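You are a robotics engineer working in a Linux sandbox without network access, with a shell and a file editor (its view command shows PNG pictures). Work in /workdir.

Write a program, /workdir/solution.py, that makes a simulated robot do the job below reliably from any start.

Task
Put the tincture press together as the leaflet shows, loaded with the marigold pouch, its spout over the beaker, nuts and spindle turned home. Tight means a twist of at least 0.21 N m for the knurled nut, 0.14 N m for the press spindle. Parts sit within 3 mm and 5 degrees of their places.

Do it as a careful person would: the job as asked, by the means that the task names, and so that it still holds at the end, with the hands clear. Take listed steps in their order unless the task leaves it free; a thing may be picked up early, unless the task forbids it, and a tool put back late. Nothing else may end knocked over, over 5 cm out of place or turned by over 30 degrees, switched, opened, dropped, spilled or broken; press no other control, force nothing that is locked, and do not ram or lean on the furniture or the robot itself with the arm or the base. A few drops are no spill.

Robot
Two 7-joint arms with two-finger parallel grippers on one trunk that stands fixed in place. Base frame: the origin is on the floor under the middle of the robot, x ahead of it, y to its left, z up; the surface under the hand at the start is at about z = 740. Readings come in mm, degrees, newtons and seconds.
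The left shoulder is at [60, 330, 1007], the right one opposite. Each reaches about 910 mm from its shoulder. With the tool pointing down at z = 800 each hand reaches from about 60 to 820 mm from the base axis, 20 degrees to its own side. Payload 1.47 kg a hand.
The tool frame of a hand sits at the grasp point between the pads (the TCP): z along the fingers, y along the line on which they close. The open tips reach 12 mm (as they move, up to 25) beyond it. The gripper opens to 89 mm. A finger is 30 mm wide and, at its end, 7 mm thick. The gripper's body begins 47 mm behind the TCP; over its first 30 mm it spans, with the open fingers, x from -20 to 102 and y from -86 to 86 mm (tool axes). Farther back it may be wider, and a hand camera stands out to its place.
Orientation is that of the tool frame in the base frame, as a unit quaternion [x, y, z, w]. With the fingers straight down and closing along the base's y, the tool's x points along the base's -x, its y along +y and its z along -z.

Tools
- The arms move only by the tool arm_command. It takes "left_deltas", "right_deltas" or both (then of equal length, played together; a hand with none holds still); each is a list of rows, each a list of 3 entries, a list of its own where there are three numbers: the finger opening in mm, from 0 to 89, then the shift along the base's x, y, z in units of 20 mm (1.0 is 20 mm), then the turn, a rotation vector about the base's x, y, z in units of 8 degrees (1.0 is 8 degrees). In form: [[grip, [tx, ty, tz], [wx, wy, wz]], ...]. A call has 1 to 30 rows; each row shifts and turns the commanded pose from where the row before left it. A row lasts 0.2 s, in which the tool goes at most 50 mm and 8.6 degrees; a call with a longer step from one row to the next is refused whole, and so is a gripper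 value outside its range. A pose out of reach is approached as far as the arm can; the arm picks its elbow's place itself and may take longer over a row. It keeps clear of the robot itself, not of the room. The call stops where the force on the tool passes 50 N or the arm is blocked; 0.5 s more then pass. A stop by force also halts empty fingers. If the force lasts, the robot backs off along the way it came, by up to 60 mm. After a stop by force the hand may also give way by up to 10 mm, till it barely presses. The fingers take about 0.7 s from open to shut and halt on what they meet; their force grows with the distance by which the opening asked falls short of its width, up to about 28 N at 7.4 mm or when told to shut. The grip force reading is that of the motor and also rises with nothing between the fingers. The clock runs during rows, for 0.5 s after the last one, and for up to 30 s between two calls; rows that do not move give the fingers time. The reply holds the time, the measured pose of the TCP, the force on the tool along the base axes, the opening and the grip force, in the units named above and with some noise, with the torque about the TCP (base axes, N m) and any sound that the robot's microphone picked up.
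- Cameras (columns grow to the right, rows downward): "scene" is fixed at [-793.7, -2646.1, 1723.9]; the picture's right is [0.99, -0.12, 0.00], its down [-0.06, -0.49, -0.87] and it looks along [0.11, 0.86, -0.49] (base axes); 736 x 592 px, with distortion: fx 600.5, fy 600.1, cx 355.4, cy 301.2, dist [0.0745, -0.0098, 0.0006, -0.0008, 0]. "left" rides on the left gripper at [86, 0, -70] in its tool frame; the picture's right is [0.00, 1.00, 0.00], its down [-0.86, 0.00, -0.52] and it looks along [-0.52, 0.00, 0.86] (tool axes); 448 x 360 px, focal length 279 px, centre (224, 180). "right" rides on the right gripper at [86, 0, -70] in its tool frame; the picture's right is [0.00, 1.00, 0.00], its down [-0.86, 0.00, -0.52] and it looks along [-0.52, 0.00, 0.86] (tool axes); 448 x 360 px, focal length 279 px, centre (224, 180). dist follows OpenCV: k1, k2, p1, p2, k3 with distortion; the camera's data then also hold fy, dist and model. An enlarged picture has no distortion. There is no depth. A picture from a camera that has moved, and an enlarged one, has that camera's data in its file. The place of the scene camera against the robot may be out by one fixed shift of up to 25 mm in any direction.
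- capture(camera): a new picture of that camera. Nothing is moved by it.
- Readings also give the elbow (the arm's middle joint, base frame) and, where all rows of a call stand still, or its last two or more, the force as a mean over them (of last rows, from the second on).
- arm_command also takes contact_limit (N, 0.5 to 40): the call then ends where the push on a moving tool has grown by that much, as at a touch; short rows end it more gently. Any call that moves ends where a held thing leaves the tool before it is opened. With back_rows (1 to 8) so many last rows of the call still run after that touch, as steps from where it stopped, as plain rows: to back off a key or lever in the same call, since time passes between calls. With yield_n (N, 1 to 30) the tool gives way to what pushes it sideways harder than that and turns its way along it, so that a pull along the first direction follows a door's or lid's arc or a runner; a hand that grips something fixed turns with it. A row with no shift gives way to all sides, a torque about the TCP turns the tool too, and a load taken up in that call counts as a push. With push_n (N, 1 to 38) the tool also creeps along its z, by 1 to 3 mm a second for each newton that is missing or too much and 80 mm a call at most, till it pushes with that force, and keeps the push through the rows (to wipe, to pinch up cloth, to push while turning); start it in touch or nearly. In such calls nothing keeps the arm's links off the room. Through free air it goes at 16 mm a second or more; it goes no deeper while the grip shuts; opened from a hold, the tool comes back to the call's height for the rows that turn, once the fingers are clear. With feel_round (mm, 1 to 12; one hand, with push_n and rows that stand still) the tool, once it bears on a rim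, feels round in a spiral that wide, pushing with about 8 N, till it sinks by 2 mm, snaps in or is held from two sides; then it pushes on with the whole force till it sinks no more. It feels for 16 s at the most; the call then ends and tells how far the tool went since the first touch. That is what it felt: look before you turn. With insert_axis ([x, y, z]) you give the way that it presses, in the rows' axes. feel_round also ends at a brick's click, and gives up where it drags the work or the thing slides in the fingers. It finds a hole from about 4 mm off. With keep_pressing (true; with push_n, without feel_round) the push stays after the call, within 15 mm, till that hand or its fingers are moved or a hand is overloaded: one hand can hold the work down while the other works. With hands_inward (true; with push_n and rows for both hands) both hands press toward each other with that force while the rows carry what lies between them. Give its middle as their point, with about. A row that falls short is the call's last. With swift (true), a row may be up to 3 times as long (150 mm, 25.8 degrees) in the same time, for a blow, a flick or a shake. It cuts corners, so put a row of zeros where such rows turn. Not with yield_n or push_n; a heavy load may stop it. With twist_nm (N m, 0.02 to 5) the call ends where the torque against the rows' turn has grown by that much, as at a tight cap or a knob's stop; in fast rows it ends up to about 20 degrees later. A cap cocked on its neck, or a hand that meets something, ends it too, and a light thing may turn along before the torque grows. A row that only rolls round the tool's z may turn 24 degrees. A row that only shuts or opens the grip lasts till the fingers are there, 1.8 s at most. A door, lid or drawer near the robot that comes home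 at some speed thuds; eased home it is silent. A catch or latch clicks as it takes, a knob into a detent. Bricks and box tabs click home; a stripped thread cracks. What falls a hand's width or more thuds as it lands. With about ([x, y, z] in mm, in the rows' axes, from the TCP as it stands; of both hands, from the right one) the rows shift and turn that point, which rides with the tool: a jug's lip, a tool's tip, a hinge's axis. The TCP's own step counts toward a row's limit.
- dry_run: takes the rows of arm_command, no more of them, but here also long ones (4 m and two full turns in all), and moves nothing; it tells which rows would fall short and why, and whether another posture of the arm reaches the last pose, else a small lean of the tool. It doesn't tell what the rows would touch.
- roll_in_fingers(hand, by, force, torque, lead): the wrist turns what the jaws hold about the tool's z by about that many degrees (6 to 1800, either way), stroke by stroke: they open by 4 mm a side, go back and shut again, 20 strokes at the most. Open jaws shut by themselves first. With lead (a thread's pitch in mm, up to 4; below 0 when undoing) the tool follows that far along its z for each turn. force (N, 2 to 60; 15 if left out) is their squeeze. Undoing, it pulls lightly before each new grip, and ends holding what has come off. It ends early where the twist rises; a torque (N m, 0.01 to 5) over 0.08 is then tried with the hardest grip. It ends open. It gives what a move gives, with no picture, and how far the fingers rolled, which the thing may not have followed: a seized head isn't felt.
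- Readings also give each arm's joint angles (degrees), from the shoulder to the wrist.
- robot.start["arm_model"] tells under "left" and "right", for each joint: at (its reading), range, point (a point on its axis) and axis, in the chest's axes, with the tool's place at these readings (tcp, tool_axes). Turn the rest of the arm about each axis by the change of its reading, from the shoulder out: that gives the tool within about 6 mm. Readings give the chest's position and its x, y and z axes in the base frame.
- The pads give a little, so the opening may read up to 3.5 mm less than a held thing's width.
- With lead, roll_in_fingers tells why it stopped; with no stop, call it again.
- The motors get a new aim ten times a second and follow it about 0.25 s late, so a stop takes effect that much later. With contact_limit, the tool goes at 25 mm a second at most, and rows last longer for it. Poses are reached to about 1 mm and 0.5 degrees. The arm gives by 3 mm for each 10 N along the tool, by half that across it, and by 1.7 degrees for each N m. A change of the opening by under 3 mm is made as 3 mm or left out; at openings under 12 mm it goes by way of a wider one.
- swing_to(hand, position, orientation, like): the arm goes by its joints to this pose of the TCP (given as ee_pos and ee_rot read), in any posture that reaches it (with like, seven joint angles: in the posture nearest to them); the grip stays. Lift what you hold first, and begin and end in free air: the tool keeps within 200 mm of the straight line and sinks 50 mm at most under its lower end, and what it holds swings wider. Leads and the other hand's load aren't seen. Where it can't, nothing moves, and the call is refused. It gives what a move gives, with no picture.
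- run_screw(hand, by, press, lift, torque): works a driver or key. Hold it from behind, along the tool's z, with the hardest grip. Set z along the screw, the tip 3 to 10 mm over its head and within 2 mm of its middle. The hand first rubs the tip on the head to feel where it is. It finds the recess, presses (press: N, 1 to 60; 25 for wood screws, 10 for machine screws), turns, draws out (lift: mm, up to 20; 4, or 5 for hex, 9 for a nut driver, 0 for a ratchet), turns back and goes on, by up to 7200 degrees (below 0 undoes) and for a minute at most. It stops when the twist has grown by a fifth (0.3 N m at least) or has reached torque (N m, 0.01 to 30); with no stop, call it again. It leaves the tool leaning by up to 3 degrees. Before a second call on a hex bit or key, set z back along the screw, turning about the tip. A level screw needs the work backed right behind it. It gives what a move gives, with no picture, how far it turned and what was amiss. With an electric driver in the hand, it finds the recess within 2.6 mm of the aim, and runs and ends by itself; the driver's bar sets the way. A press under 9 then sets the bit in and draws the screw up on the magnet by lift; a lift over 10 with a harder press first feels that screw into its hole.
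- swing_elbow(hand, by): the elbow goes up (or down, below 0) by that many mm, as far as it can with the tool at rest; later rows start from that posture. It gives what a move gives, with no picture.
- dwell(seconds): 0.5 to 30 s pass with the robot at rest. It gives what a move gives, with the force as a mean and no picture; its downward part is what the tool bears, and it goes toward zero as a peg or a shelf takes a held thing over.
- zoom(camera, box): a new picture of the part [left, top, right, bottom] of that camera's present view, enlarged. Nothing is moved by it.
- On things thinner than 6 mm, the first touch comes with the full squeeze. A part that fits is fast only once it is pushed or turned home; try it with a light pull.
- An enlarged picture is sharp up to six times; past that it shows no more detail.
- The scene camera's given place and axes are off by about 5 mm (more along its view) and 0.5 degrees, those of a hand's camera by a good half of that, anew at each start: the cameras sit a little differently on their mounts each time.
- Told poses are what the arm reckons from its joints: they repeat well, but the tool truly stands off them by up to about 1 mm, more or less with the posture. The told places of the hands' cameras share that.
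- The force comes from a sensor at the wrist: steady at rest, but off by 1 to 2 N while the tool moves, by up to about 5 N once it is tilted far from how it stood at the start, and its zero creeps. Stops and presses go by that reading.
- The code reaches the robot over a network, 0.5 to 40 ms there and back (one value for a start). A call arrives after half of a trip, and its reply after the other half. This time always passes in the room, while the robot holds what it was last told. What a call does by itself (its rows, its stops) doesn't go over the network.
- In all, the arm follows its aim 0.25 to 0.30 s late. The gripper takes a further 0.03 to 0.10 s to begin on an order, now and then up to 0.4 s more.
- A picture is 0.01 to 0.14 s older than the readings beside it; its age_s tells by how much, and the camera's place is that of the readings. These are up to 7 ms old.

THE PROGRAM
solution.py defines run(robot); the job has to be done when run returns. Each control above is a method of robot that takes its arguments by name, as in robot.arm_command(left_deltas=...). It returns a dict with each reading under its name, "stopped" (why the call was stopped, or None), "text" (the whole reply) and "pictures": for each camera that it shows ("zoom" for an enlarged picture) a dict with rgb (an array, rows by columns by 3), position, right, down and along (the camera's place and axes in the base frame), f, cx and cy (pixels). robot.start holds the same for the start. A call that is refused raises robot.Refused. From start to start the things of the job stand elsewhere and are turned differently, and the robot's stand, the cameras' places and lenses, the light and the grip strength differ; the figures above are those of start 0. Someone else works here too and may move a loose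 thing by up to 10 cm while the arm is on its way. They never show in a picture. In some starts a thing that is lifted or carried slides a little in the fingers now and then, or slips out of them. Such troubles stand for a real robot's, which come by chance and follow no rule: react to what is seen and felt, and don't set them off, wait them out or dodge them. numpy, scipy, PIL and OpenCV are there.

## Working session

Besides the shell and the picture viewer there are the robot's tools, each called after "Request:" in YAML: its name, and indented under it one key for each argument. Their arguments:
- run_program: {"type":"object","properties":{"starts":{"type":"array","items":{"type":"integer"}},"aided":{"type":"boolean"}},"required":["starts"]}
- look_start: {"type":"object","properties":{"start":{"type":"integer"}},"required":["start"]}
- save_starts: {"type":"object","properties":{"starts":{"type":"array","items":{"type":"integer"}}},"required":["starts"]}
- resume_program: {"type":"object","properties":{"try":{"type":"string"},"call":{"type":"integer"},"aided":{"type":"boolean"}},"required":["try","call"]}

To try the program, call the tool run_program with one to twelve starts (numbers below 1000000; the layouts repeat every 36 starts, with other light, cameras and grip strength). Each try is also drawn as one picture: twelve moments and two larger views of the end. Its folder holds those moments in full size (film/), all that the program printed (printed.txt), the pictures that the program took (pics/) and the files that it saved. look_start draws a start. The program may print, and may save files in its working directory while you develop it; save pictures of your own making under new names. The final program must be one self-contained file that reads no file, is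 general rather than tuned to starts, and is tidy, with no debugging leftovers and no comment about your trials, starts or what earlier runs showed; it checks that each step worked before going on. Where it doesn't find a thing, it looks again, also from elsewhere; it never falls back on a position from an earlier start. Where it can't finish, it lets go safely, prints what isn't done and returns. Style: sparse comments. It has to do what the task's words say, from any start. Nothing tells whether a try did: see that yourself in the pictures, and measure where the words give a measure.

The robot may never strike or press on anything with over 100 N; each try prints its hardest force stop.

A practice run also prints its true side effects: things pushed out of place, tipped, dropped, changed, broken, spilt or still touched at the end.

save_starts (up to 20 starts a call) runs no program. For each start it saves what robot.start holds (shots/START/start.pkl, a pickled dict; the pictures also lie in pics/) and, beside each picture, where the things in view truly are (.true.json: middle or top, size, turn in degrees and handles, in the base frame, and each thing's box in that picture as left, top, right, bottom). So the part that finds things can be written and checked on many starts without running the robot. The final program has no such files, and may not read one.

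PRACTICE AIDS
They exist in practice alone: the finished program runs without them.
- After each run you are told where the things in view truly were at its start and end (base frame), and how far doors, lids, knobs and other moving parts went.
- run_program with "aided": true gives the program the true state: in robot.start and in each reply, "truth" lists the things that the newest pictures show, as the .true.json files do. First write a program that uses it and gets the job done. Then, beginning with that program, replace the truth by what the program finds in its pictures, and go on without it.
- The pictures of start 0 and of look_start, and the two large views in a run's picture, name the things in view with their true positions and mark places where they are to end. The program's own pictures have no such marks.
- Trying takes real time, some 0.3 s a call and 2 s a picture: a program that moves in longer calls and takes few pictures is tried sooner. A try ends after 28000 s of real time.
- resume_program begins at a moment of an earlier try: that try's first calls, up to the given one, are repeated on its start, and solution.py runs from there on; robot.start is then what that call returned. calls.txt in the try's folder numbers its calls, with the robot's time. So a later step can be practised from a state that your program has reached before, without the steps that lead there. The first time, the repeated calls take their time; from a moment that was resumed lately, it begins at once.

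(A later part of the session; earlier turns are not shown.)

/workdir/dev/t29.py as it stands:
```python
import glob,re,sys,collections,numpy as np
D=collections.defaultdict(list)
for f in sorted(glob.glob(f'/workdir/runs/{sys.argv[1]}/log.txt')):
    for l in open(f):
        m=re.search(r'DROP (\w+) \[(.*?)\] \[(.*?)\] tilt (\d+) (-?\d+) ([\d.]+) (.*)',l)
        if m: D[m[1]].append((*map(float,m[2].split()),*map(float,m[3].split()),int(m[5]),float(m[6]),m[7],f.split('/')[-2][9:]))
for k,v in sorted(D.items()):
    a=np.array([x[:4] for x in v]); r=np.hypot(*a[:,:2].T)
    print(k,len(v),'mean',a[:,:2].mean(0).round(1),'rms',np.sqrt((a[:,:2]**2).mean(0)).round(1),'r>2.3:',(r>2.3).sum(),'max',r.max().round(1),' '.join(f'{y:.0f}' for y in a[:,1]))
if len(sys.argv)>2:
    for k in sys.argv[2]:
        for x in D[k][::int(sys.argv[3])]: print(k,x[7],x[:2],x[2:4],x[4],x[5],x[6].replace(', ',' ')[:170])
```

Request:
run_program:
  starts: [29,30,31,32,34,35,36,38,40]
  aided: true

```text
start 29: the program ran to its end; ended at 769 s after 701 calls; force stops 0; side effects: none; picture: runs/045_start29/film.png
truly, at the start (base frame, mm): small beaker middle [397.0, 6.0, 759.0], turned -97.0 degrees; juice pan middle [488.0, 350.0, 750.0], turned 98.0 degrees; drain plate middle [407.0, 86.0, 746.0], turned -165.0 degrees; marigold pouch middle [678.0, 381.0, 761.0], turned -106.0 degrees; pressing plate middle [726.0, 83.0, 752.0], turned 99.0 degrees; spacer tube middle [638.0, -55.0, 804.0], turned -90.0 degrees; spacer tube middle [638.0, -110.0, 804.0], turned -90.0 degrees; crossbar middle [466.0, -60.0, 752.0], turned -1.0 degrees; handwheel middle [544.0, -289.0, 750.0], turned -107.0 degrees; knurled nut middle [532.0, -11.0, 748.0], turned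 -114.0 degrees; knurled nut middle [765.0, -168.0, 748.0], turned -3.0 degrees; press spindle middle [638.0, -180.0, 802.0], turned -90.0 degrees; press base middle [576.0, 120.0, 846.0], turned -90.0 degrees
truly, at the end (base frame, mm): small beaker middle [529.0, 120.0, 773.0], turned -17.0 degrees; juice pan middle [597.0, 120.0, 808.0], turned -90.0 degrees; drain plate middle [609.0, 120.0, 808.0], turned -175.0 degrees; press basket middle [608.0, 120.0, 833.0], turned 22.0 degrees; marigold pouch middle [607.0, 118.0, 835.0], turned 173.0 degrees; spacer tube middle [638.0, -55.0, 804.0], turned -90.0 degrees; spacer tube middle [638.0, -110.0, 804.0], turned -90.0 degrees; crossbar middle [466.0, -60.0, 752.0], turned -1.0 degrees; handwheel middle [544.0, -289.0, 750.0], turned -107.0 degrees; knurled nut middle [532.0, -11.0, 748.0], turned -114.0 degrees; knurled nut middle [765.0, -168.0, 748.0], turned -3.0 degrees; press spindle middle [638.0, -180.0, 802.0], turned -90.0 degrees

start 30: the program ran to its end; ended at 856 s after 1115 calls; force stops 0; side effects: none; picture: runs/045_start30/film.png
truly, at the start (base frame, mm): small beaker middle [450.0, 69.0, 759.0], turned -157.0 degrees; juice pan middle [563.0, 349.0, 750.0], turned -83.0 degrees; drain plate middle [742.0, 240.0, 746.0], turned -126.0 degrees; press basket middle [748.0, 338.0, 771.0], turned 37.0 degrees; marigold pouch middle [835.0, 386.0, 761.0], turned -100.0 degrees; pressing plate middle [462.0, -115.0, 752.0], turned -30.0 degrees; spacer tube middle [688.0, -105.0, 804.0], turned -90.0 degrees; spacer tube middle [688.0, -160.0, 804.0], turned -90.0 degrees; crossbar middle [737.0, -316.0, 752.0], turned -27.0 degrees; handwheel middle [518.0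, -222.0, 750.0], turned -91.0 degrees; knurled nut middle [477.0, 8.0, 748.0], turned -9.0 degrees; knurled nut middle [641.0, -95.0, 748.0], turned -172.0 degrees; press spindle middle [688.0, -230.0, 802.0], turned -90.0 degrees; press base middle [626.0, 70.0, 846.0], turned -90.0 degrees
truly, at the end (base frame, mm): small beaker middle [579.0, 70.0, 773.0], turned -97.0 degrees; juice pan middle [646.0, 70.0, 808.0], turned -90.0 degrees; drain plate middle [658.0, 69.0, 808.0], turned -125.0 degrees; press basket middle [658.0, 70.0, 833.0], turned -33.0 degrees; pressing plate middle [462.0, -115.0, 752.0], turned -30.0 degrees; spacer tube middle [688.0, -105.0, 804.0], turned -90.0 degrees; spacer tube middle [688.0, -160.0, 804.0], turned -90.0 degrees; crossbar middle [737.0, -316.0, 752.0], turned -27.0 degrees; handwheel middle [518.0, -222.0, 750.0], turned -91.0 degrees; knurled nut middle [477.0, 8.0, 748.0], turned -9.0 degrees; knurled nut middle [641.0, -95.0, 748.0], turned -172.0 degrees; press spindle middle [688.0, -230.0, 802.0], turned -90.0 degrees

start 31: the program ran to its end; ended at 810 s after 782 calls; force stops 0; side effects: none; picture: runs/045_start31/film.png
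truly, at the start (base frame, mm): small beaker middle [515.0, -122.0, 759.0], turned 99.0 degrees; juice pan middle [600.0, 133.0, 750.0], turned 4.0 degrees; drain plate middle [747.0, 205.0, 746.0], turned -13.0 degrees; press basket middle [758.0, 71.0, 771.0], turned 12.0 degrees; marigold pouch middle [530.0, 335.0, 761.0], turned -122.0 degrees; pressing plate middle [479.0, 12.0, 752.0], turned 136.0 degrees; spacer tube middle [738.0, -255.0, 804.0], turned -90.0 degrees; spacer tube middle [738.0, -310.0, 804.0], turned -90.0 degrees; crossbar middle [757.0, -497.0, 752.0], turned -125.0 degrees; handwheel middle [577.0, -507.0, 750.0], turned -112.0 degrees; knurled nut middle [625.0, -306.0, 748.0], turned -152.0 degrees; knurled nut middle [862.0, -293.0, 748.0], turned -124.0 degrees; press spindle middle [738.0, -380.0, 802.0], turned -90.0 degrees; press base middle [676.0, -80.0, 846.0], turned -90.0 degrees
truly, at the end (base frame, mm): small beaker middle [629.0, -80.0, 773.0], turned 76.0 degrees; juice pan middle [697.0, -80.0, 808.0], turned -90.0 degrees; drain plate middle [709.0, -79.0, 808.0], turned 52.0 degrees; press basket middle [709.0, -80.0, 833.0], turned 82.0 degrees; marigold pouch middle [707.0, -78.0, 835.0], turned 167.0 degrees; pressing plate middle [479.0, 12.0, 752.0], turned 136.0 degrees; spacer tube middle [738.0, -255.0, 804.0], turned -90.0 degrees; spacer tube middle [738.0, -310.0, 804.0], turned -90.0 degrees; crossbar middle [757.0, -497.0, 752.0], turned -125.0 degrees; handwheel middle [577.0, -507.0, 750.0], turned -112.0 degrees; knurled nut middle [625.0, -306.0, 748.0], turned -152.0 degrees; knurled nut middle [862.0, -293.0, 748.0], turned -124.0 degrees; press spindle middle [738.0, -380.0, 802.0], turned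 -90.0 degrees

start 32: the program ran to its end; ended at 804 s after 770 calls; force stops 0; side effects: none; picture: runs/045_start32/film.png
truly, at the start (base frame, mm): small beaker middle [459.0, -46.0, 759.0], turned 54.0 degrees; juice pan middle [491.0, 576.0, 750.0], turned -150.0 degrees; drain plate middle [407.0, 263.0, 746.0], turned 141.0 degrees; press basket middle [721.0, 334.0, 771.0], turned 142.0 degrees; marigold pouch middle [727.0, 203.0, 761.0], turned -161.0 degrees; pressing plate middle [537.0, 427.0, 752.0], turned 120.0 degrees; spacer tube middle [638.0, -55.0, 804.0], turned -90.0 degrees; spacer tube middle [638.0, -110.0, 804.0], turned -90.0 degrees; crossbar middle [550.0, -135.0, 752.0], turned -79.0 degrees; handwheel middle [420.0, -220.0, 750.0], turned -156.0 degrees; knurled nut middle [526.0, -323.0, 748.0], turned -70.0 degrees; knurled nut middle [672.0, -301.0, 748.0], turned 90.0 degrees; press spindle middle [638.0, -180.0, 802.0], turned -90.0 degrees; press base middle [576.0, 120.0, 846.0], turned -90.0 degrees
truly, at the end (base frame, mm): small beaker middle [528.0, 120.0, 773.0], turned 94.0 degrees; juice pan middle [597.0, 121.0, 808.0], turned -90.0 degrees; drain plate middle [608.0, 121.0, 808.0], turned 88.0 degrees; press basket middle [608.0, 121.0, 833.0], turned 142.0 degrees; marigold pouch middle [607.0, 120.0, 835.0], turned -140.0 degrees; pressing plate middle [537.0, 427.0, 752.0], turned 120.0 degrees; spacer tube middle [638.0, -55.0, 804.0], turned -90.0 degrees; spacer tube middle [638.0, -110.0, 804.0], turned -90.0 degrees; crossbar middle [550.0, -135.0, 752.0], turned -79.0 degrees; handwheel middle [420.0, -220.0, 750.0], turned -156.0 degrees; knurled nut middle [526.0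, -323.0, 748.0], turned -70.0 degrees; knurled nut middle [672.0, -301.0, 748.0], turned 90.0 degrees; press spindle middle [638.0, -180.0, 802.0], turned -90.0 degrees

start 34: the program ran to its end; ended at 715 s after 624 calls; force stops 0; side effects: none; picture: runs/045_start34/film.png
truly, at the start (base frame, mm): small beaker middle [545.0, 211.0, 759.0], turned -77.0 degrees; juice pan middle [589.0, 430.0, 750.0], turned 96.0 degrees; drain plate middle [714.0, 303.0, 746.0], turned -82.0 degrees; press basket middle [726.0, 481.0, 771.0], turned -46.0 degrees; marigold pouch middle [854.0, 348.0, 761.0], turned -11.0 degrees; pressing plate middle [528.0, -12.0, 752.0], turned -28.0 degrees; spacer tube middle [738.0, -55.0, 804.0], turned -90.0 degrees; spacer tube middle [738.0, -110.0, 804.0], turned -90.0 degrees; crossbar middle [571.0, -201.0, 752.0], turned 173.0 degrees; handwheel middle [552.0, -338.0, 750.0], turned -135.0 degrees; knurled nut middle [684.0, -257.0, 748.0], turned 84.0 degrees; knurled nut middle [541.0, 292.0, 748.0], turned -45.0 degrees; press spindle middle [738.0, -180.0, 802.0], turned -90.0 degrees; press base middle [676.0, 120.0, 846.0], turned -90.0 degrees
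truly, at the end (base frame, mm): small beaker middle [628.0, 120.0, 773.0], turned -22.0 degrees; juice pan middle [697.0, 121.0, 808.0], turned -90.0 degrees; drain plate middle [708.0, 121.0, 808.0], turned -92.0 degrees; press basket middle [708.0, 121.0, 833.0], turned -96.0 degrees; marigold pouch middle [707.0, 122.0, 835.0], turned -12.0 degrees; pressing plate middle [528.0, -12.0, 752.0], turned -28.0 degrees; spacer tube middle [738.0, -55.0, 804.0], turned -90.0 degrees; spacer tube middle [738.0, -110.0, 804.0], turned -90.0 degrees; crossbar middle [571.0, -201.0, 752.0], turned 173.0 degrees; handwheel middle [552.0, -338.0, 750.0], turned -135.0 degrees; knurled nut middle [684.0, -257.0, 748.0], turned 84.0 degrees; knurled nut middle [541.0, 292.0, 748.0], turned -45.0 degrees; press spindle middle [738.0, -180.0, 802.0], turned -90.0 degrees

start 35: the program ran to its end; ended at 727 s after 631 calls; force stops 0; side effects: none; picture: runs/045_start35/film.png
truly, at the start (base frame, mm): small beaker middle [434.0, -73.0, 759.0], turned -113.0 degrees; juice pan middle [525.0, 142.0, 750.0], turned -100.0 degrees; drain plate middle [662.0, 155.0, 746.0], turned -136.0 degrees; press basket middle [668.0, 282.0, 771.0], turned 70.0 degrees; marigold pouch middle [774.0, 340.0, 761.0], turned -175.0 degrees; pressing plate middle [469.0, -156.0, 752.0], turned -154.0 degrees; spacer tube middle [688.0, -255.0, 804.0], turned -90.0 degrees; spacer tube middle [688.0, -310.0, 804.0], turned -90.0 degrees; crossbar middle [752.0, -212.0, 752.0], turned -87.0 degrees; handwheel middle [744.0, -488.0, 750.0], turned -159.0 degrees; knurled nut middle [739.0, -338.0, 748.0], turned 131.0 degrees; knurled nut middle [544.0, -296.0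, 748.0], turned -110.0 degrees; press spindle middle [688.0, -380.0, 802.0], turned -90.0 degrees; press base middle [626.0, -80.0, 846.0], turned -90.0 degrees
truly, at the end (base frame, mm): small beaker middle [579.0, -79.0, 773.0], turned -142.0 degrees; juice pan middle [646.0, -79.0, 808.0], turned -90.0 degrees; drain plate middle [658.0, -79.0, 808.0], turned 164.0 degrees; press basket middle [659.0, -80.0, 833.0], turned 1.0 degrees; marigold pouch middle [661.0, -79.0, 835.0], turned 118.0 degrees; pressing plate middle [469.0, -156.0, 752.0], turned -154.0 degrees; spacer tube middle [688.0, -255.0, 804.0], turned -90.0 degrees; spacer tube middle [688.0, -310.0, 804.0], turned -90.0 degrees; crossbar middle [752.0, -212.0, 752.0], turned -87.0 degrees; handwheel middle [744.0, -488.0, 750.0], turned -159.0 degrees; knurled nut middle [544.0, -296.0, 748.0], turned -110.0 degrees; press spindle middle [688.0, -380.0, 802.0], turned -90.0 degrees

start 36: the program ran to its end; ended at 755 s after 681 calls; force stops 0; side effects: none; picture: runs/045_start36/film.png
truly, at the start (base frame, mm): small beaker middle [364.0, -181.0, 759.0], turned 38.0 degrees; juice pan middle [467.0, 150.0, 750.0], turned 100.0 degrees; drain plate middle [678.0, -17.0, 746.0], turned -45.0 degrees; press basket middle [716.0, 262.0, 771.0], turned 30.0 degrees; marigold pouch middle [698.0, 383.0, 761.0], turned 99.0 degrees; pressing plate middle [621.0, 145.0, 752.0], turned -169.0 degrees; spacer tube middle [588.0, -255.0, 804.0], turned -90.0 degrees; spacer tube middle [588.0, -310.0, 804.0], turned -90.0 degrees; crossbar middle [448.0, -281.0, 752.0], turned -161.0 degrees; handwheel middle [456.0, -390.0, 750.0], turned 27.0 degrees; knurled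 nut middle [368.0, -119.0, 748.0], turned 78.0 degrees; knurled nut middle [713.0, -344.0, 748.0], turned -61.0 degrees; press spindle middle [588.0, -380.0, 802.0], turned -90.0 degrees; press base middle [526.0, -80.0, 846.0], turned -90.0 degrees
truly, at the end (base frame, mm): small beaker middle [479.0, -81.0, 773.0], turned 133.0 degrees; juice pan middle [547.0, -80.0, 808.0], turned -90.0 degrees; drain plate middle [558.0, -80.0, 808.0], turned -55.0 degrees; press basket middle [559.0, -80.0, 833.0], turned -10.0 degrees; marigold pouch middle [560.0, -79.0, 835.0], turned 115.0 degrees; pressing plate middle [621.0, 145.0, 752.0], turned -169.0 degrees; spacer tube middle [588.0, -255.0, 804.0], turned -90.0 degrees; spacer tube middle [588.0, -310.0, 804.0], turned -90.0 degrees; crossbar middle [448.0, -281.0, 752.0], turned -161.0 degrees; handwheel middle [456.0, -390.0, 750.0], turned 27.0 degrees; knurled nut middle [368.0, -119.0, 748.0], turned 78.0 degrees; knurled nut middle [713.0, -344.0, 748.0], turned -61.0 degrees; press spindle middle [588.0, -380.0, 802.0], turned -90.0 degrees

start 38: the program ran to its end; ended at 885 s after 903 calls; force stops 0; side effects: none; picture: runs/045_start38/film.png
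truly, at the start (base frame, mm): small beaker middle [502.0, -93.0, 759.0], turned 104.0 degrees; juice pan middle [574.0, 269.0, 750.0], turned -14.0 degrees; drain plate middle [843.0, -86.0, 746.0], turned -37.0 degrees; press basket middle [522.0, 42.0, 771.0], turned -83.0 degrees; marigold pouch middle [769.0, 346.0, 761.0], turned -152.0 degrees; pressing plate middle [779.0, 201.0, 752.0], turned -157.0 degrees; spacer tube middle [738.0, -205.0, 804.0], turned -90.0 degrees; spacer tube middle [738.0, -260.0, 804.0], turned -90.0 degrees; crossbar middle [836.0, -251.0, 752.0], turned 108.0 degrees; handwheel middle [631.0, -268.0, 750.0], turned 105.0 degrees; knurled nut middle [760.0, -401.0, 748.0], turned 165.0 degrees; knurled nut middle [473.0, -231.0, 748.0], turned -130.0 degrees; press spindle middle [738.0, -330.0, 802.0], turned -90.0 degrees
truly, at the end (base frame, mm): small beaker middle [629.0, -30.0, 773.0], turned 83.0 degrees; juice pan middle [696.0, -30.0, 808.0], turned -90.0 degrees; drain plate middle [708.0, -30.0, 808.0], turned -97.0 degrees; press basket middle [708.0, -30.0, 833.0], turned -43.0 degrees; marigold pouch middle [708.0, -30.0, 835.0], turned -89.0 degrees; pressing plate middle [779.0, 201.0, 752.0], turned -157.0 degrees; spacer tube middle [738.0, -205.0, 804.0], turned -90.0 degrees; spacer tube middle [738.0, -260.0, 804.0], turned -90.0 degrees; crossbar middle [836.0, -251.0, 752.0], turned 108.0 degrees; handwheel middle [631.0, -268.0, 750.0], turned 105.0 degrees; knurled nut middle [760.0, -401.0, 748.0], turned 165.0 degrees; knurled nut middle [473.0, -231.0, 748.0], turned -130.0 degrees; press spindle middle [738.0, -330.0, 802.0], turned -90.0 degrees

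start 40: the program ran to its end; ended at 732 s after 638 calls; force stops 0; side effects: none; picture: runs/045_start40/film.png
truly, at the start (base frame, mm): small beaker middle [607.0, 14.0, 759.0], turned 12.0 degrees; juice pan middle [372.0, 417.0, 750.0], turned -114.0 degrees; drain plate middle [649.0, 544.0, 746.0], turned -3.0 degrees; press basket middle [381.0, 225.0, 771.0], turned 169.0 degrees; marigold pouch middle [537.0, 264.0, 761.0], turned 75.0 degrees; pressing plate middle [326.0, -75.0, 752.0], turned -142.0 degrees; spacer tube middle [538.0, -105.0, 804.0], turned -90.0 degrees; spacer tube middle [538.0, -160.0, 804.0], turned -90.0 degrees; crossbar middle [374.0, -218.0, 752.0], turned 105.0 degrees; handwheel middle [640.0, -113.0, 750.0], turned 101.0 degrees; knurled nut middle [305.0, 92.0, 748.0], turned -68.0 degrees; knurled nut middle [558.0, -62.0, 748.0], turned -94.0 degrees; press spindle middle [538.0, -230.0, 802.0], turned -90.0 degrees; press base middle [476.0, 70.0, 846.0], turned -90.0 degrees; leaflet middle [767.0, 169.0, 873.0], turned -96.0 degrees
truly, at the end (base frame, mm): small beaker middle [429.0, 70.0, 773.0], turned -148.0 degrees; juice pan middle [497.0, 71.0, 808.0], turned -90.0 degrees; drain plate middle [508.0, 71.0, 808.0], turned -93.0 degrees; press basket middle [508.0, 71.0, 833.0], turned 140.0 degrees; marigold pouch middle [507.0, 69.0, 835.0], turned -9.0 degrees; pressing plate middle [326.0, -75.0, 752.0], turned -142.0 degrees; spacer tube middle [538.0, -105.0, 804.0], turned -90.0 degrees; spacer tube middle [538.0, -160.0, 804.0], turned -90.0 degrees; crossbar middle [374.0, -218.0, 752.0], turned 105.0 degrees; handwheel middle [640.0, -113.0, 750.0], turned 101.0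 degrees; knurled nut middle [305.0, 92.0, 748.0], turned -68.0 degrees; knurled nut middle [558.0, -62.0, 748.0], turned -94.0 degrees; press spindle middle [538.0, -230.0, 802.0], turned -90.0 degrees
```

```bash
cd /workdir/dev; python t29.py "045*"; for d in ../runs/045*; do echo $d; grep -E "TROUBLE|FAIL|STOP" $d/log.txt | cut -c1-200; grep -E "crests" $d/log.txt | tail -1 | cut -c1-220;  grep -E "LEFT (marigold|press basket)|AXIS" $d/log.txt | cut -c1-220; tail -22 $d/log.txt | grep -E "seat|entry|load|grip" | cut -c1-220; done
```

```text
A 34 mean [-0.2 -0.1] rms [0.6 1.2] r>2.3: 2 max 3.2 1 1 -1 1 -1 1 -1 -1 0 -1 1 1 -1 0 -2 -1 -1 -3 3 2 0 -1 -0 0 -1 1 -0 -1 -1 -0 -1 0 1 1
B 33 mean [-0.4  0.3] rms [0.8 1.6] r>2.3: 3 max 4.5 1 1 1 1 -1 1 -1 0 1 -1 -1 -1 -0 -2 -1 -1 1 -1 4 4 0 1 1 0 1 -0 -1 4 -1 0 1 -1 1
C 31 mean [-0.1  0. ] rms [0.7 1.1] r>2.3: 1 max 5.0 0 1 -1 -0 0 0 0 -1 -1 -1 1 0 -1 -1 -1 0 -1 5 -1 -1 1 1 -1 1 -0 -0 0 0 1 1 1
D 30 mean [-0.6 -0.1] rms [2.  1.3] r>2.3: 4 max 7.6 1 0 -0 1 -1 0 0 1 0 0 0 -1 -2 -0 -1 -1 2 0 -1 -1 -2 1 1 -1 -1 -1 4 1 -2 1
../runs/045_start29
[248 256s rt267] STOP stopped in row 9 (left hand): the held thing left the tool; the commanded pose is now the measured one
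[248 256s rt267] TROUBLE Lost('the marigold pouch slipped from the fingers')
[670 723s rt740] crests -106.0 [  inf   inf 13.45  2.42  5.19 35.65] ERR [ 0.1 -0.7  0. ] yaw -105.0 tilt 0/0.0 true [677. 382. 740.]
[654 704s rt727] LEFT press basket 0.77 [ 0.41  0.55  0.    0.    0.   -0.  ] ERR [ 0.1 -0.4 -0.1] yaw 22.0 tilt 0/0.0 true [609. 120. 802.]
[695 757s rt783] LEFT marigold pouch 0.79 [ 0.62 -2.12  0.    0.    0.   -0.  ] ERR [ 0.   0.2 -0.2] yaw 173.0 tilt 0/0.0 true [607. 118. 814.]
[695 757s rt783] AXIS [607.64 119.82 740.25] ERR [31.6 -0.2  0.2] yaw 89.7 tilt 0/0.0 true [576. 120. 740.]
[640 682s rt699] load press basket 0.85 0.84 0.84 [-0.22 -0.01 -0.14 -0.01 -0.02 -0.  ] ERR [ 0.5 -0.2 -0.8] yaw 102.0 tilt 0/0.0 true [431. 514. 785.]
[644 686s rt705] load press basket 0.82 0.82 0.82 [-0.02 -0.01  0.01 -0.   -0.05  0.  ] ERR [-0.5 -0.3 -0.7] yaw 22.0 tilt 0/0.2 true [577. 158. 972.]
[648 694s rt715] load press basket 0.79 0.79 0.79 [ 0.13 -0.02  0.06 -0.05 -0.15 -0.  ] ERR [ 0.1 -0.7 -0.2] yaw 22.0 tilt 0/0.3 true [608. 120. 839.]
[650 697s rt718]   entry (0, 0) [-0.12 -0.08 -0.08 -0.17 -0.26  0.04] ERR [ 0.3 -0.4 -0.2] yaw 22.0 tilt 0/0.3 true [608. 120. 819.]
[664 714s rt735] seat 0.77 [-0.91 -0.52 -0.08  0.    0.   -0.  ] [608.27 120.03 835.78] 0.0 ERR [-0.1  0.2 -0.2] yaw 22.0 tilt 0/0.0 true [609. 120. 802.]
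[676 731s rt747] grip 47.5 24.3 [0.58 0.83 0.41] grasp [ 0.09  0.   -0.62] y -0.06
[678 734s rt750] load marigold pouch 0.69 0.69 0.69 [-0.14 -0.02 -0.07  0.01 -0.17  0.  ] ERR [-0.7 -0.5  0.6] yaw -105.0 tilt 0/0.1 true [678. 382. 785.]
[682 738s rt756] load marigold pouch 0.61 0.61 0.41 [-0.12 -0.07 -0.02  0.04 -0.05  0.  ] ERR [-0.2 -0.4  0.4] yaw 171.0 tilt 0/0.2 true [576. 159. 971.]
[686 744s rt763] load marigold pouch 0.65 0.66 0.65 [ 0.02 -0.03 -0.05 -0.   -0.05 -0.  ] ERR [-0.2  0.2  0.2] yaw 171.0 tilt 0/0.2 true [609. 120. 888.]
[688 747s rt766]   entry (0, 0) [ 0.3  -0.07 -0.09  0.09 -0.19 -0.37] ERR [-0.6 -0.2 -0.3] yaw 171.0 tilt 0/0.2 true [609. 120. 869.]
../runs/045_start30
[212 195s rt208] TROUBLE Lost('the marigold pouch is not where it was')
[279 237s rt265] TROUBLE Lost('the marigold pouch is not where it was')
[346 276s rt315] TROUBLE Lost('the marigold pouch is not where it was')
[412 314s rt364] TROUBLE Lost('the marigold pouch is not where it was')
[478 351s rt413] TROUBLE Lost('the marigold pouch is not where it was')
[544 390s rt448] TROUBLE Lost('the marigold pouch is not where it was')
[611 429s rt492] TROUBLE Lost('the marigold pouch is not where it was')
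[677 466s rt538] TROUBLE Lost('the marigold pouch is not where it was')
[744 509s rt589] TROUBLE Lost('the marigold pouch is not where it was')
[810 547s rt637] TROUBLE Lost('the marigold pouch is not where it was')
[877 587s rt682] TROUBLE Lost('the marigold pouch is not where it was')
[1096 827s rt921] TROUBLE Trouble('no arm can bring the marigold pouch to its place') [array([654.4,  71.7, 932.5]), array([ 339.7, -410.6, 1130.3])] [([921.0, 373.0, 761.0], 0)]
[1099 833s rt926] TROUBLE Trouble('no arm can bring the marigold pouch to its place') [array([654.5,  71.8, 996.6]), array([ 340. , -410.4, 1130.4])] [([921.0, 373.0, 761.0], 0)]
[1101 836s rt929] TROUBLE Trouble('no arm can bring the marigold pouch to its place') [array([654.5,  71.9, 996.3]), array([ 340. , -410.4, 1130.4])] [([921.0, 373.0, 761.0], 0)]
[1103 839s rt932] TROUBLE Trouble('no arm can bring the marigold pouch to its place') [array([654.5,  71.9, 996.3]), array([ 340. , -410.4, 1130.4])] [([921.0, 373.0, 761.0], 0)]
[1105 842s rt935] TROUBLE Trouble('no arm can bring the marigold pouch to its place') [array([654.5,  71.9, 996.3]), array([ 340. , -410.4, 1130.4])] [([921.0, 373.0, 761.0], 0)]
[1107 844s rt937] TROUBLE Trouble('no arm can bring the marigold pouch to its place') [array([654.5,  71.9, 996.3]), array([ 340. , -410.4, 1130.4])] [([921.0, 373.0, 761.0], 0)]
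[1109 847s rt940] TROUBLE Trouble('no arm can bring the marigold pouch to its place') [array([654.5,  71.9, 996.3]), array([ 340. , -410.4, 1130.4])] [([921.0, 373.0, 761.0], 0)]
[1111 850s rt943] TROUBLE Trouble('no arm can bring the marigold pouch to its place') [array([654.5,  71.9, 996.3]), array([ 340. , -410.4, 1130.4])] [([921.0, 373.0, 761.0], 0)]
[1111 850s rt943] FAIL Traceback (most recent call last):
[207 188s rt203] crests -100.0 [inf inf inf inf 7.4 inf] ERR [ 0.4 -0.8  0. ] yaw -99.0 tilt 0/0.0 true [834. 387. 740.]
[1096 827s rt920] LEFT press basket 0.7 [-0.06  0.37  0.    0.    0.   -0.  ] ERR [ 0.4 -0.6  0.6] yaw -33.0 tilt 0/0.0 true [658.  70. 802.]
../runs/045_start31
[525 564s rt566] STOP stopped in row 5 (left hand): the held thing left the tool; the commanded pose is now the measured one
[525 564s rt566] TROUBLE Lost('the drain plate slipped from the fingers') [array([745. , 208.7, 791. ]), array([ 340. , -410.4, 1129.7])] [([750.0, 205.0, 746.0], 0)]
[678 722s rt736] STOP stopped in row 5 (left hand): the held thing left the tool; the commanded pose is now the measured one
[678 722s rt736] TROUBLE Lost('the marigold pouch slipped from the fingers') [array([560.5, 226.7, 917.9]), array([ 340.1, -409.5, 1129.6])] [([545.0, 306.0, 761.0], 0)]
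[752 766s rt779] crests -128.0 [  inf   inf  2.62   inf   inf 80.65] ERR [0.3 0.2 0. ] yaw -129.0 tilt 0/0.0 true [545. 306. 740.]
[656 698s rt715] LEFT press basket 0.79 [ 0.91 -0.27  0.    0.    0.   -0.  ] ERR [ 0.  -0.4  0.5] yaw 82.0 tilt 0/0.0 true [710. -80. 802.]
[777 802s rt818] LEFT marigold pouch 0.83 [-1.02  1.51  0.    0.    0.    0.  ] ERR [ 0.5 -0.7 -0.2] yaw 167.0 tilt 0/0.0 true [707. -78. 814.]
[777 802s rt818] AXIS [707.49 -80.27 739.98] ERR [31.5 -0.3 -0. ] yaw 89.9 tilt 0/0.0 true [676. -80. 740.]
[674 718s rt731] grip 47.3 28.1 [ 0.47 -0.4   0.54] grasp [0.32 0.   0.53] y 0.05
[676 721s rt734] load marigold pouch 0.57 0.57 0.58 [ 0.11 -0.09  0.02 -0.02 -0.09  0.  ] ERR [-0.1  0.3  0.1] yaw -119.0 tilt 0/0.2 true [531. 338. 785.]
[748 760s rt774] seat 0.81 [-1.15 -0.21 -0.69  0.    0.    0.  ] [708.55 -80.16 835.8 ] 0.0 ERR [-0.4 -0.1 -0.2] yaw 82.0 tilt 0/0.0 true [710. -80. 802.]
[758 775s rt785] grip 47.3 27.5 [ 0.74 -0.51  0.41] grasp [-0.18  0.    0.  ] y 0.14
[760 778s rt787] load marigold pouch 0.57 0.57 0.57 [ 0.26  0.01 -0.05  0.03  0.04  0.  ] ERR [ 0.1 -0.1 -0.4] yaw -129.0 tilt 0/0.2 true [545. 306. 785.]
[764 782s rt792] load marigold pouch 0.57 0.58 0.59 [ 0.25  0.07  0.03  0.01 -0.08  0.  ] ERR [ 0.5 -0.7 -0. ] yaw 167.0 tilt 0/0.2 true [658. -79. 971.]
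[768 788s rt798] load marigold pouch 0.56 0.6 0.59 [ 0.52 -0.01  0.01  0.   -0.01  0.  ] ERR [-0.4 -0.8  3.5] yaw 166.0 tilt 2/0.1 true [710. -79. 885.]
[770 791s rt800]   entry (0, 0) [ 0.01  0.29 -0.12  0.08  0.06 -0.04] ERR [-0.4 -0.9  3.7] yaw 166.0 tilt 2/0.1 true [709. -79. 865.]
../runs/045_start32
[175 166s rt180] STOP stopped in row 10 (left hand): the held thing left the tool; the commanded pose is now the measured one
[175 166s rt180] TROUBLE Lost('the marigold pouch slipped from the fingers')
[543 554s rt555] STOP stopped in row 6 (left hand): the held thing left the tool; the commanded pose is now the measured one
[543 554s rt555] TROUBLE Lost('the juice pan slipped from the fingers') [array([522.8, 518.5, 974.7]), array([ 340. , -409.4, 1129.9])] [([522.0, 532.0, 750.0], 0)]
[740 761s rt790] crests -164.0 [  inf 72.32 24.66 14.34  8.59 39.47] ERR [-0.6  0.3  0. ] yaw -163.0 tilt 0/0.0 true [727. 203. 740.]
[724 742s rt777] LEFT press basket 0.69 [0.66 0.81 0.   0.   0.   0.  ] ERR [0.3 0.  0.4] yaw 142.0 tilt 0/0.0 true [609. 121. 802.]
[765 796s rt827] LEFT marigold pouch 0.8 [-0.27 -1.56  0.    0.    0.    0.  ] ERR [-0.3 -0.1 -0.2] yaw -140.0 tilt 0/0.0 true [607. 120. 814.]
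[765 796s rt827] AXIS [607.45 119.91 740.15] ERR [31.4 -0.1  0.2] yaw 89.9 tilt 0/0.0 true [576. 120. 740.]
[710 720s rt747] load press basket 0.78 0.78 0.78 [-0.41 -0.03 -0.14 -0.21 -0.12  0.  ] ERR [-0.2  0.1 -1. ] yaw 142.0 tilt 0/0.1 true [721. 334. 786.]
[714 724s rt753] load press basket 0.83 0.83 0.83 [ 0.02 -0.02 -0.   -0.   -0.04  0.  ] ERR [ 0.1 -0.1 -1. ] yaw 142.0 tilt 0/0.1 true [570. 153. 973.]
[718 733s rt765] load press basket 0.76 0.76 0.76 [ 0.2   0.05  0.06  0.04 -0.27  0.  ] ERR [ 0.5 -0.3 -0.9] yaw 142.0 tilt 0/0.4 true [608. 121. 840.]
[720 735s rt768]   entry (0, 0) [-0.34  0.34 -0.46 -0.14  0.07  0.1 ] ERR [ 0.2  0.3 -1.1] yaw 142.0 tilt 0/0.2 true [608. 121. 820.]
[734 752s rt784] seat 0.79 [-0.38 -0.61 -0.63  0.    0.    0.  ] [608.02 120.67 835.78] 0.0 ERR [-0.4  0.4 -0.2] yaw 142.0 tilt 0/0.0 true [609. 121. 802.]
[746 770s rt796] grip 47.7 27.4 [0.4  0.32 0.53] grasp [0.05 0.   0.6 ] y -0.07
[748 773s rt799] load marigold pouch 0.61 0.62 0.49 [-0.35  0.16  0.07  0.02 -0.07  0.  ] ERR [-0.1  0.4 -0.1] yaw -163.0 tilt 0/0.3 true [727. 203. 785.]
[752 776s rt803] load marigold pouch 0.62 0.62 0.4 [ 0.06  0.05  0.05  0.02 -0.08 -0.  ] ERR [-0.2  0.8  0.1] yaw -139.0 tilt 0/0.1 true [576. 158. 970.]
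[756 783s rt809] load marigold pouch 0.63 0.64 0.58 [ 0.02 -0.03  0.02 -0.   -0.07 -0.  ] ERR [0.4 0.8 0. ] yaw -139.0 tilt 0/0.1 true [608. 120. 889.]
[758 786s rt811]   entry (0, 0) [-0.06 -0.24 -0.14  0.12  0.01 -0.07] ERR [-0.2  0.6  0.6] yaw -139.0 tilt 0/0.1 true [608. 120. 868.]
../runs/045_start34
[594 674s rt670] crests -9.0 [ inf  inf  inf  inf  inf 5.78] ERR [0.1 0.3 0. ] yaw -10.0 tilt 0/0.0 true [855. 347. 740.]
[582 663s rt662] LEFT press basket 0.72 [-0.5  -0.27  0.    0.    0.    0.  ] ERR [-0.1 -0.3 -0.4] yaw -96.0 tilt 0/0.0 true [708. 121. 802.]
[619 708s rt710] LEFT marigold pouch 0.83 [ 0.24  2.23  0.    0.    0.   -0.  ] ERR [ 0.9  0.7 -0.4] yaw -12.0 tilt 0/0.0 true [707. 122. 814.]
[619 708s rt710] AXIS [707.52 120.46 740.11] ERR [31.5  0.5  0.1] yaw 90.1 tilt 0/0.0 true [676. 120. 740.]
[566 638s rt628] load press basket 0.82 0.82 0.82 [ 0.51 -0.01 -0.29 -0.07  0.04 -0.  ] ERR [ 0.2  0.1 -0.6] yaw -46.0 tilt 0/0.1 true [726. 481. 785.]
[570 642s rt635] load press basket 0.79 0.79 0.79 [-0.07  0.03 -0.07 -0.02  0.07 -0.  ] ERR [ 0.1 -0.6  0.2] yaw -96.0 tilt 0/0.2 true [670. 153. 971.]
[574 651s rt646] load press basket 0.78 0.78 0.78 [ 0.05 -0.    0.02 -0.05 -0.19 -0.  ] ERR [ 0.4 -0.  -0.6] yaw -96.0 tilt 0/0.5 true [709. 121. 839.]
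[578 657s rt652]   entry (0, 0) [ 0.37 -0.06 -0.16  0.31 -0.41  0.17] ERR [0.7 0.3 0.5] yaw -96.0 tilt 0/0.5 true [708. 120. 818.]
[590 669s rt667] seat 0.82 [ 0.18  0.1  -0.05  0.    0.    0.  ] [707.64 120.52 835.58] 0.0 ERR [-0.2 -0.4 -0.4] yaw -96.0 tilt 0/0.0 true [708. 121. 802.]
[600 682s rt676] grip 47.2 22.6 [ 0.01 -0.53 -0.02] grasp [-0.44  0.    0.11] y 0.07
[602 684s rt678] load marigold pouch 0.63 0.64 0.66 [-0.08 -0.01  0.02 -0.01  0.07  0.  ] ERR [-0.6  0.3 -0.4] yaw -10.0 tilt 0/0.2 true [855. 347. 785.]
[606 688s rt683] load marigold pouch 0.61 0.61 0.52 [ 0.5   0.11  0.04  0.05 -0.03 -0.  ] ERR [ 0.1  0.8 -0.2] yaw -13.0 tilt 0/0.0 true [658. 120. 972.]
[610 694s rt690] load marigold pouch 0.62 0.62 0.58 [-0.05  0.14 -0.03  0.09 -0.08  0.  ] ERR [0.2 0.6 0.2] yaw -13.0 tilt 0/0.1 true [707. 120. 888.]
[612 697s rt693]   entry (0, 0) [ 0.2  -0.32  0.11  0.08 -0.1  -0.01] ERR [ 0.8  0.2 -0.3] yaw -13.0 tilt 0/0.1 true [707. 120. 869.]
../runs/045_start35
[601 684s rt680] crests 173.0 [  inf 23.61  2.78 14.58   inf   inf] ERR [-0.2  1.1  0. ] yaw 173.0 tilt 0/0.0 true [775. 340. 740.]
[584 659s rt660] LEFT press basket 0.79 [ 1.02 -0.02  0.    0.    0.    0.  ] ERR [1.4 1.1 0.8] yaw 0.0 tilt 0/0.0 true [658. -79. 802.]
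[626 718s rt720] LEFT marigold pouch 0.81 [ 1.37  1.84  0.    0.    0.   -0.  ] ERR [0.2 0.7 0.5] yaw 118.0 tilt 0/0.0 true [661. -79. 814.]
[626 718s rt720] AXIS [658.77 -78.51 740.65] ERR [32.8  1.5  0.6] yaw 90.1 tilt 0/0.0 true [626. -80. 740.]
[570 636s rt632] load press basket 0.83 0.83 0.84 [-0.08 -0.02 -0.21  0.02 -0.26 -0.  ] ERR [ 0.5  1.1 -0.6] yaw 70.0 tilt 0/0.2 true [668. 282. 786.]
[574 641s rt639] load press basket 0.81 0.81 0.83 [-0.03 -0.01  0.   -0.    0.04 -0.  ] ERR [ 0.5  0.8 -1.2] yaw 0.0 tilt 0/0.2 true [607. -79. 973.]
[578 649s rt649] load press basket 0.81 0.81 0.81 [ 0.    0.01 -0.01  0.04 -0.06 -0.  ] ERR [ 0.4  0.9 -1.2] yaw 0.0 tilt 0/0.1 true [658. -79. 841.]
[580 652s rt652]   entry (0, 0) [ 0.55 -0.27 -0.3  -0.08  0.07 -0.11] ERR [ 0.9  0.8 -0.5] yaw 0.0 tilt 0/0.1 true [658. -79. 820.]
[595 674s rt673] seat 0.76 [-1.2  -0.89 -0.31  0.    0.    0.  ] [658.88 -78.45 836.47] 0.0 ERR [1.  0.6 0.5] yaw 0.0 tilt 0/0.0 true [658. -79. 802.]
[607 692s rt686] grip 47.3 27.2 [ 0.05 -0.09  0.83] grasp [-1.   0.   0.5] y -0.06
[609 695s rt689] load marigold pouch 0.63 0.64 0.56 [-0.07  0.36 -0.1   0.    0.05 -0.  ] ERR [-0.6  1.3  0.4] yaw 173.0 tilt 0/0.4 true [775. 340. 784.]
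[613 699s rt695] load marigold pouch 0.63 0.63 0.63 [-0.14 -0.11 -0.1  -0.01  0.02 -0.  ] ERR [0.2 0.5 0.2] yaw 118.0 tilt 0/0.1 true [627. -41. 971.]
[617 706s rt701] load marigold pouch 0.63 0.63 0.63 [-0.08 -0.   -0.09  0.04 -0.02 -0.  ] ERR [0.5 1.4 0.4] yaw 118.0 tilt 0/0.1 true [659. -80. 889.]
[619 708s rt704]   entry (0, 0) [ 0.25  0.03 -0.38  0.05  0.08  0.1 ] ERR [0.1 1.4 0.1] yaw 118.0 tilt 0/0.1 true [659. -80. 869.]
../runs/045_start36
[259 264s rt277] STOP stopped in row 10 (left hand): the held thing left the tool; the commanded pose is now the measured one
[259 264s rt277] TROUBLE Lost('the marigold pouch slipped from the fingers')
[651 711s rt737] crests 103.0 [34.29 12.59  3.15 16.65   inf 72.71] ERR [-0.1  0.4  0. ] yaw 101.0 tilt 0/0.0 true [698. 383. 740.]
[639 700s rt729] LEFT press basket 0.72 [ 1.28 -0.45  0.    0.    0.   -0.  ] ERR [-0.1 -0.1  0.3] yaw -10.0 tilt 0/0.0 true [559. -81. 802.]
[676 747s rt783] LEFT marigold pouch 0.81 [0.16 2.88 0.   0.   0.   0.  ] ERR [ 0.7  0.6 -0.3] yaw 115.0 tilt 0/0.0 true [560. -79. 814.]
[676 747s rt783] AXIS [558.05 -79.86 740.37] ERR [32.   0.1  0.4] yaw 89.9 tilt 0/0.0 true [526. -80. 740.]
[625 677s rt701] load press basket 0.85 0.85 0.85 [-0.01  0.01  0.02 -0.13  0.05 -0.  ] ERR [-0.6 -0.1 -0.4] yaw 30.0 tilt 0/0.1 true [717. 262. 785.]
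[629 681s rt707] load press basket 0.8 0.8 0.8 [-0.01 -0.01  0.03 -0.1  -0.05 -0.  ] ERR [ 0.5 -0.1 -0.7] yaw -10.0 tilt 0/0.1 true [526. -41. 972.]
[633 690s rt717] load press basket 0.75 0.75 0.75 [ 0.03 -0.01 -0.03 -0.08 -0.06  0.  ] ERR [-0.3 -0.  -0.8] yaw -10.0 tilt 0/0.1 true [559. -80. 840.]
[635 693s rt720]   entry (0, 0) [ 0.3  -0.22 -0.06  0.04 -0.1  -0.29] ERR [-0.5 -0.2 -0.8] yaw -10.0 tilt 0/0.1 true [559. -80. 820.]
[647 705s rt734] seat 0.8 [-1.08 -0.31 -0.59  0.    0.   -0.  ] [558.39 -80.13 835.71] 0.0 ERR [-0.3  0.6 -0.3] yaw -10.0 tilt 0/0.0 true [559. -81. 802.]
[657 719s rt745] grip 47.6 27.6 [-0.26 -0.08 -0.2 ] grasp [-0.11  0.   -0.14] y 0.02
[659 722s rt748] load marigold pouch 0.62 0.62 0.44 [-0.29 -0.14 -0.02 -0.07 -0.03 -0.  ] ERR [-0.  -0.2 -0. ] yaw 101.0 tilt 0/0.2 true [698. 384. 785.]
[663 727s rt754] load marigold pouch 0.65 0.65 0.43 [-0.1   0.57  0.    0.04 -0.03  0.  ] ERR [-0.1  0.8  0.2] yaw 116.0 tilt 0/0.1 true [527. -42. 970.]
[667 733s rt761] load marigold pouch 0.66 0.66 0.48 [ 0.05 -0.63 -0.04 -0.06 -0.04  0.  ] ERR [-0.6  0.3  0.5] yaw 116.0 tilt 0/0.1 true [559. -81. 888.]
[669 736s rt764]   entry (0, 0) [-0.18  0.18 -0.19 -0.03  0.05 -0.21] ERR [-0.6  0.1  0.5] yaw 116.0 tilt 0/0.1 true [559. -80. 868.]
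../runs/045_start38
[391 399s rt399] STOP stopped in row 10 (left hand): the held thing left the tool; the commanded pose is now the measured one
[391 399s rt399] TROUBLE Lost('the marigold pouch slipped from the fingers')
[463 447s rt448] TROUBLE Lost('the marigold pouch is not where it was')
[547 510s rt504] STOP stopped in row 5 (right hand): the held thing left the tool; the commanded pose is now the measured one
[547 510s rt504] TROUBLE Lost('the beaker slipped from the fingers') [array([ 340.3,  410. , 1130.5]), array([515.7, -85.9, 897.2])] [([576.0, -84.0, 759.0], 180)]
[659 613s rt623] STOP stopped in row 5 (left hand): the held thing left the tool; the commanded pose is now the measured one
[659 613s rt623] TROUBLE Lost('the juice pan slipped from the fingers') [array([603.6, 264.4, 855.8]), array([ 339.9, -410.5, 1129.3])] [([575.0, 259.0, 750.0], 0)]
[873 842s rt858] crests -153.0 [  inf   inf 27.81   inf  2.44   inf] ERR [ 0.4 -0.1  0. ] yaw -152.0 tilt 0/0.0 true [739. 284. 740.]
[857 821s rt845] LEFT press basket 0.81 [-0.21 -0.07  0.    0.    0.   -0.  ] ERR [-0.3 -0.1 -0.7] yaw -43.0 tilt 0/0.0 true [708. -30. 802.]
[898 877s rt897] LEFT marigold pouch 0.85 [ 0.82 -0.66  0.    0.    0.    0.  ] ERR [ 1.  -0.4 -0.5] yaw -89.0 tilt 0/0.0 true [708. -30. 814.]
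[898 877s rt897] AXIS [708.41 -29.69 740.49] ERR [32.4  0.3  0.5] yaw 90.0 tilt 0/0.0 true [676. -30. 740.]
[843 800s rt821] load press basket 0.87 0.87 0.87 [ 0.12 -0.01  0.03 -0.04  0.02 -0.  ] ERR [-0.1 -0.5  0.6] yaw -83.0 tilt 0/0.1 true [523.  42. 785.]
[847 803s rt825] load press basket 0.82 0.82 0.82 [-0.03 -0.    0.01 -0.01 -0.   -0.  ] ERR [ 0.5 -0.3  0.4] yaw -43.0 tilt 0/0.2 true [657. -30. 970.]
[851 812s rt835] load press basket 0.78 0.78 0.78 [-0.   -0.01  0.03  0.06 -0.09  0.  ] ERR [-0.1 -0.1 -0.2] yaw -43.0 tilt 0/0.2 true [708. -30. 838.]
[853 815s rt838]   entry (0, 0) [ 0.25 -0.22 -0.62  0.1  -0.14  0.09] ERR [ 0.1 -0.3 -0.4] yaw -43.0 tilt 0/0.2 true [708. -30. 818.]
[867 832s rt853] seat 0.82 [-0.07 -0.02  0.24  0.    0.    0.  ] [708.17 -29.72 835.5 ] 0.0 ERR [-0.1  0.3 -0.5] yaw -43.0 tilt 0/0.0 true [708. -30. 802.]
[879 850s rt864] grip 47.2 27.1 [ 0.57 -0.19  0.62] grasp [-0.14  0.    0.12] y 0.3
[881 853s rt867] load marigold pouch 0.61 0.62 0.62 [-0.08 -0.28 -0.01  0.08  0.02 -0.  ] ERR [-0.8  0.4  0.1] yaw -152.0 tilt 0/0.3 true [740. 284. 785.]
[885 857s rt872] load marigold pouch 0.56 0.56 0.35 [ 0.41  0.1   0.03  0.05 -0.01 -0.  ] ERR [ 0.3 -0.2  0.5] yaw -89.0 tilt 0/0.2 true [658. -29. 971.]
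[889 863s rt878] load marigold pouch 0.56 0.57 0.56 [-0.15 -0.03  0.03  0.   -0.01 -0.  ] ERR [0.4 0.3 0.1] yaw -89.0 tilt 0/0.2 true [708. -30. 888.]
[891 866s rt881]   entry (0, 0) [ 0.09 -0.02  0.   -0.1   0.18 -0.04] ERR [0.3 0.3 0.5] yaw -89.0 tilt 0/0.2 true [708. -30. 868.]
../runs/045_start40
[608 688s rt690] crests 77.0 [ 4.37 14.45 54.42 75.57   inf  8.07] ERR [ 0.1 -0.2  0. ] yaw 77.0 tilt 0/0.0 true [538. 264. 740.]
[594 672s rt678] LEFT press basket 0.8 [ 1.   -0.12  0.    0.    0.    0.  ] ERR [0.9 0.8 0.9] yaw 140.0 tilt 0/0.0 true [509.  72. 802.]
[633 724s rt731] LEFT marigold pouch 0.79 [ 0.75 -0.69  0.    0.    0.   -0.  ] ERR [ 0.8 -0.2  0.4] yaw -9.0 tilt 0/0.0 true [507.  69. 814.]
[633 724s rt731] AXIS [507.31  68.58 740.65] ERR [31.3 -1.4  0.6] yaw 89.8 tilt 0/0.0 true [476.  70. 740.]
[580 651s rt649] load press basket 0.79 0.79 0.79 [-0.19  0.    0.02  0.04 -0.15  0.  ] ERR [ 0.4  0.8 -0. ] yaw 169.0 tilt 0/0.3 true [380. 225. 786.]
[584 654s rt653] load press basket 0.82 0.82 0.82 [-0.18  0.   -0.03 -0.08 -0.31 -0.  ] ERR [1.  0.8 0.5] yaw 140.0 tilt 0/0.3 true [476.  33. 971.]
[588 663s rt664] load press basket 0.77 0.77 0.77 [ 0.08 -0.02  0.03 -0.03 -0.13 -0.  ] ERR [0.7 1.  0.4] yaw 140.0 tilt 0/0.1 true [509.  71. 839.]
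[590 665s rt668]   entry (0, 0) [-0.32  0.22 -0.21  0.14  0.02  0.29] ERR [0.8 1.  0.7] yaw 140.0 tilt 0/0.1 true [508.  71. 819.]
[604 682s rt686] seat 0.78 [-0.73  0.01 -0.48  0.    0.    0.  ] [507.88  69.81 836.38] 0.0 ERR [-0.5 -1.   0.4] yaw 140.0 tilt 0/0.0 true [509.  72. 802.]
[614 697s rt696] grip 47.6 24.8 [-0.05 -0.09  0.19] grasp [ 0.22  0.   -0.27] y -0.17
[616 700s rt699] load marigold pouch 0.66 0.66 0.47 [-0.16 -0.02 -0.   -0.01 -0.17 -0.  ] ERR [-0.3 -0.2  0.1] yaw 77.0 tilt 0/0.1 true [538. 264. 785.]
[620 704s rt705] load marigold pouch 0.63 0.63 0.58 [-0.08 -0.   -0.04 -0.03 -0.19 -0.  ] ERR [-0.3 -0.2  0.8] yaw -10.0 tilt 0/0.3 true [476. 108. 970.]
[624 711s rt711] load marigold pouch 0.67 0.67 0.64 [ 0.01  0.02 -0.02 -0.03 -0.25  0.  ] ERR [-0.3 -0.2  0.3] yaw -10.0 tilt 0/0.1 true [508.  70. 889.]
[626 714s rt714]   entry (0, 0) [-0.27 -0.07 -0.06  0.01  0.13  0.19] ERR [-0.3 -0.   0.3] yaw -10.0 tilt 1/0.1 true [508.  70. 869.]
```

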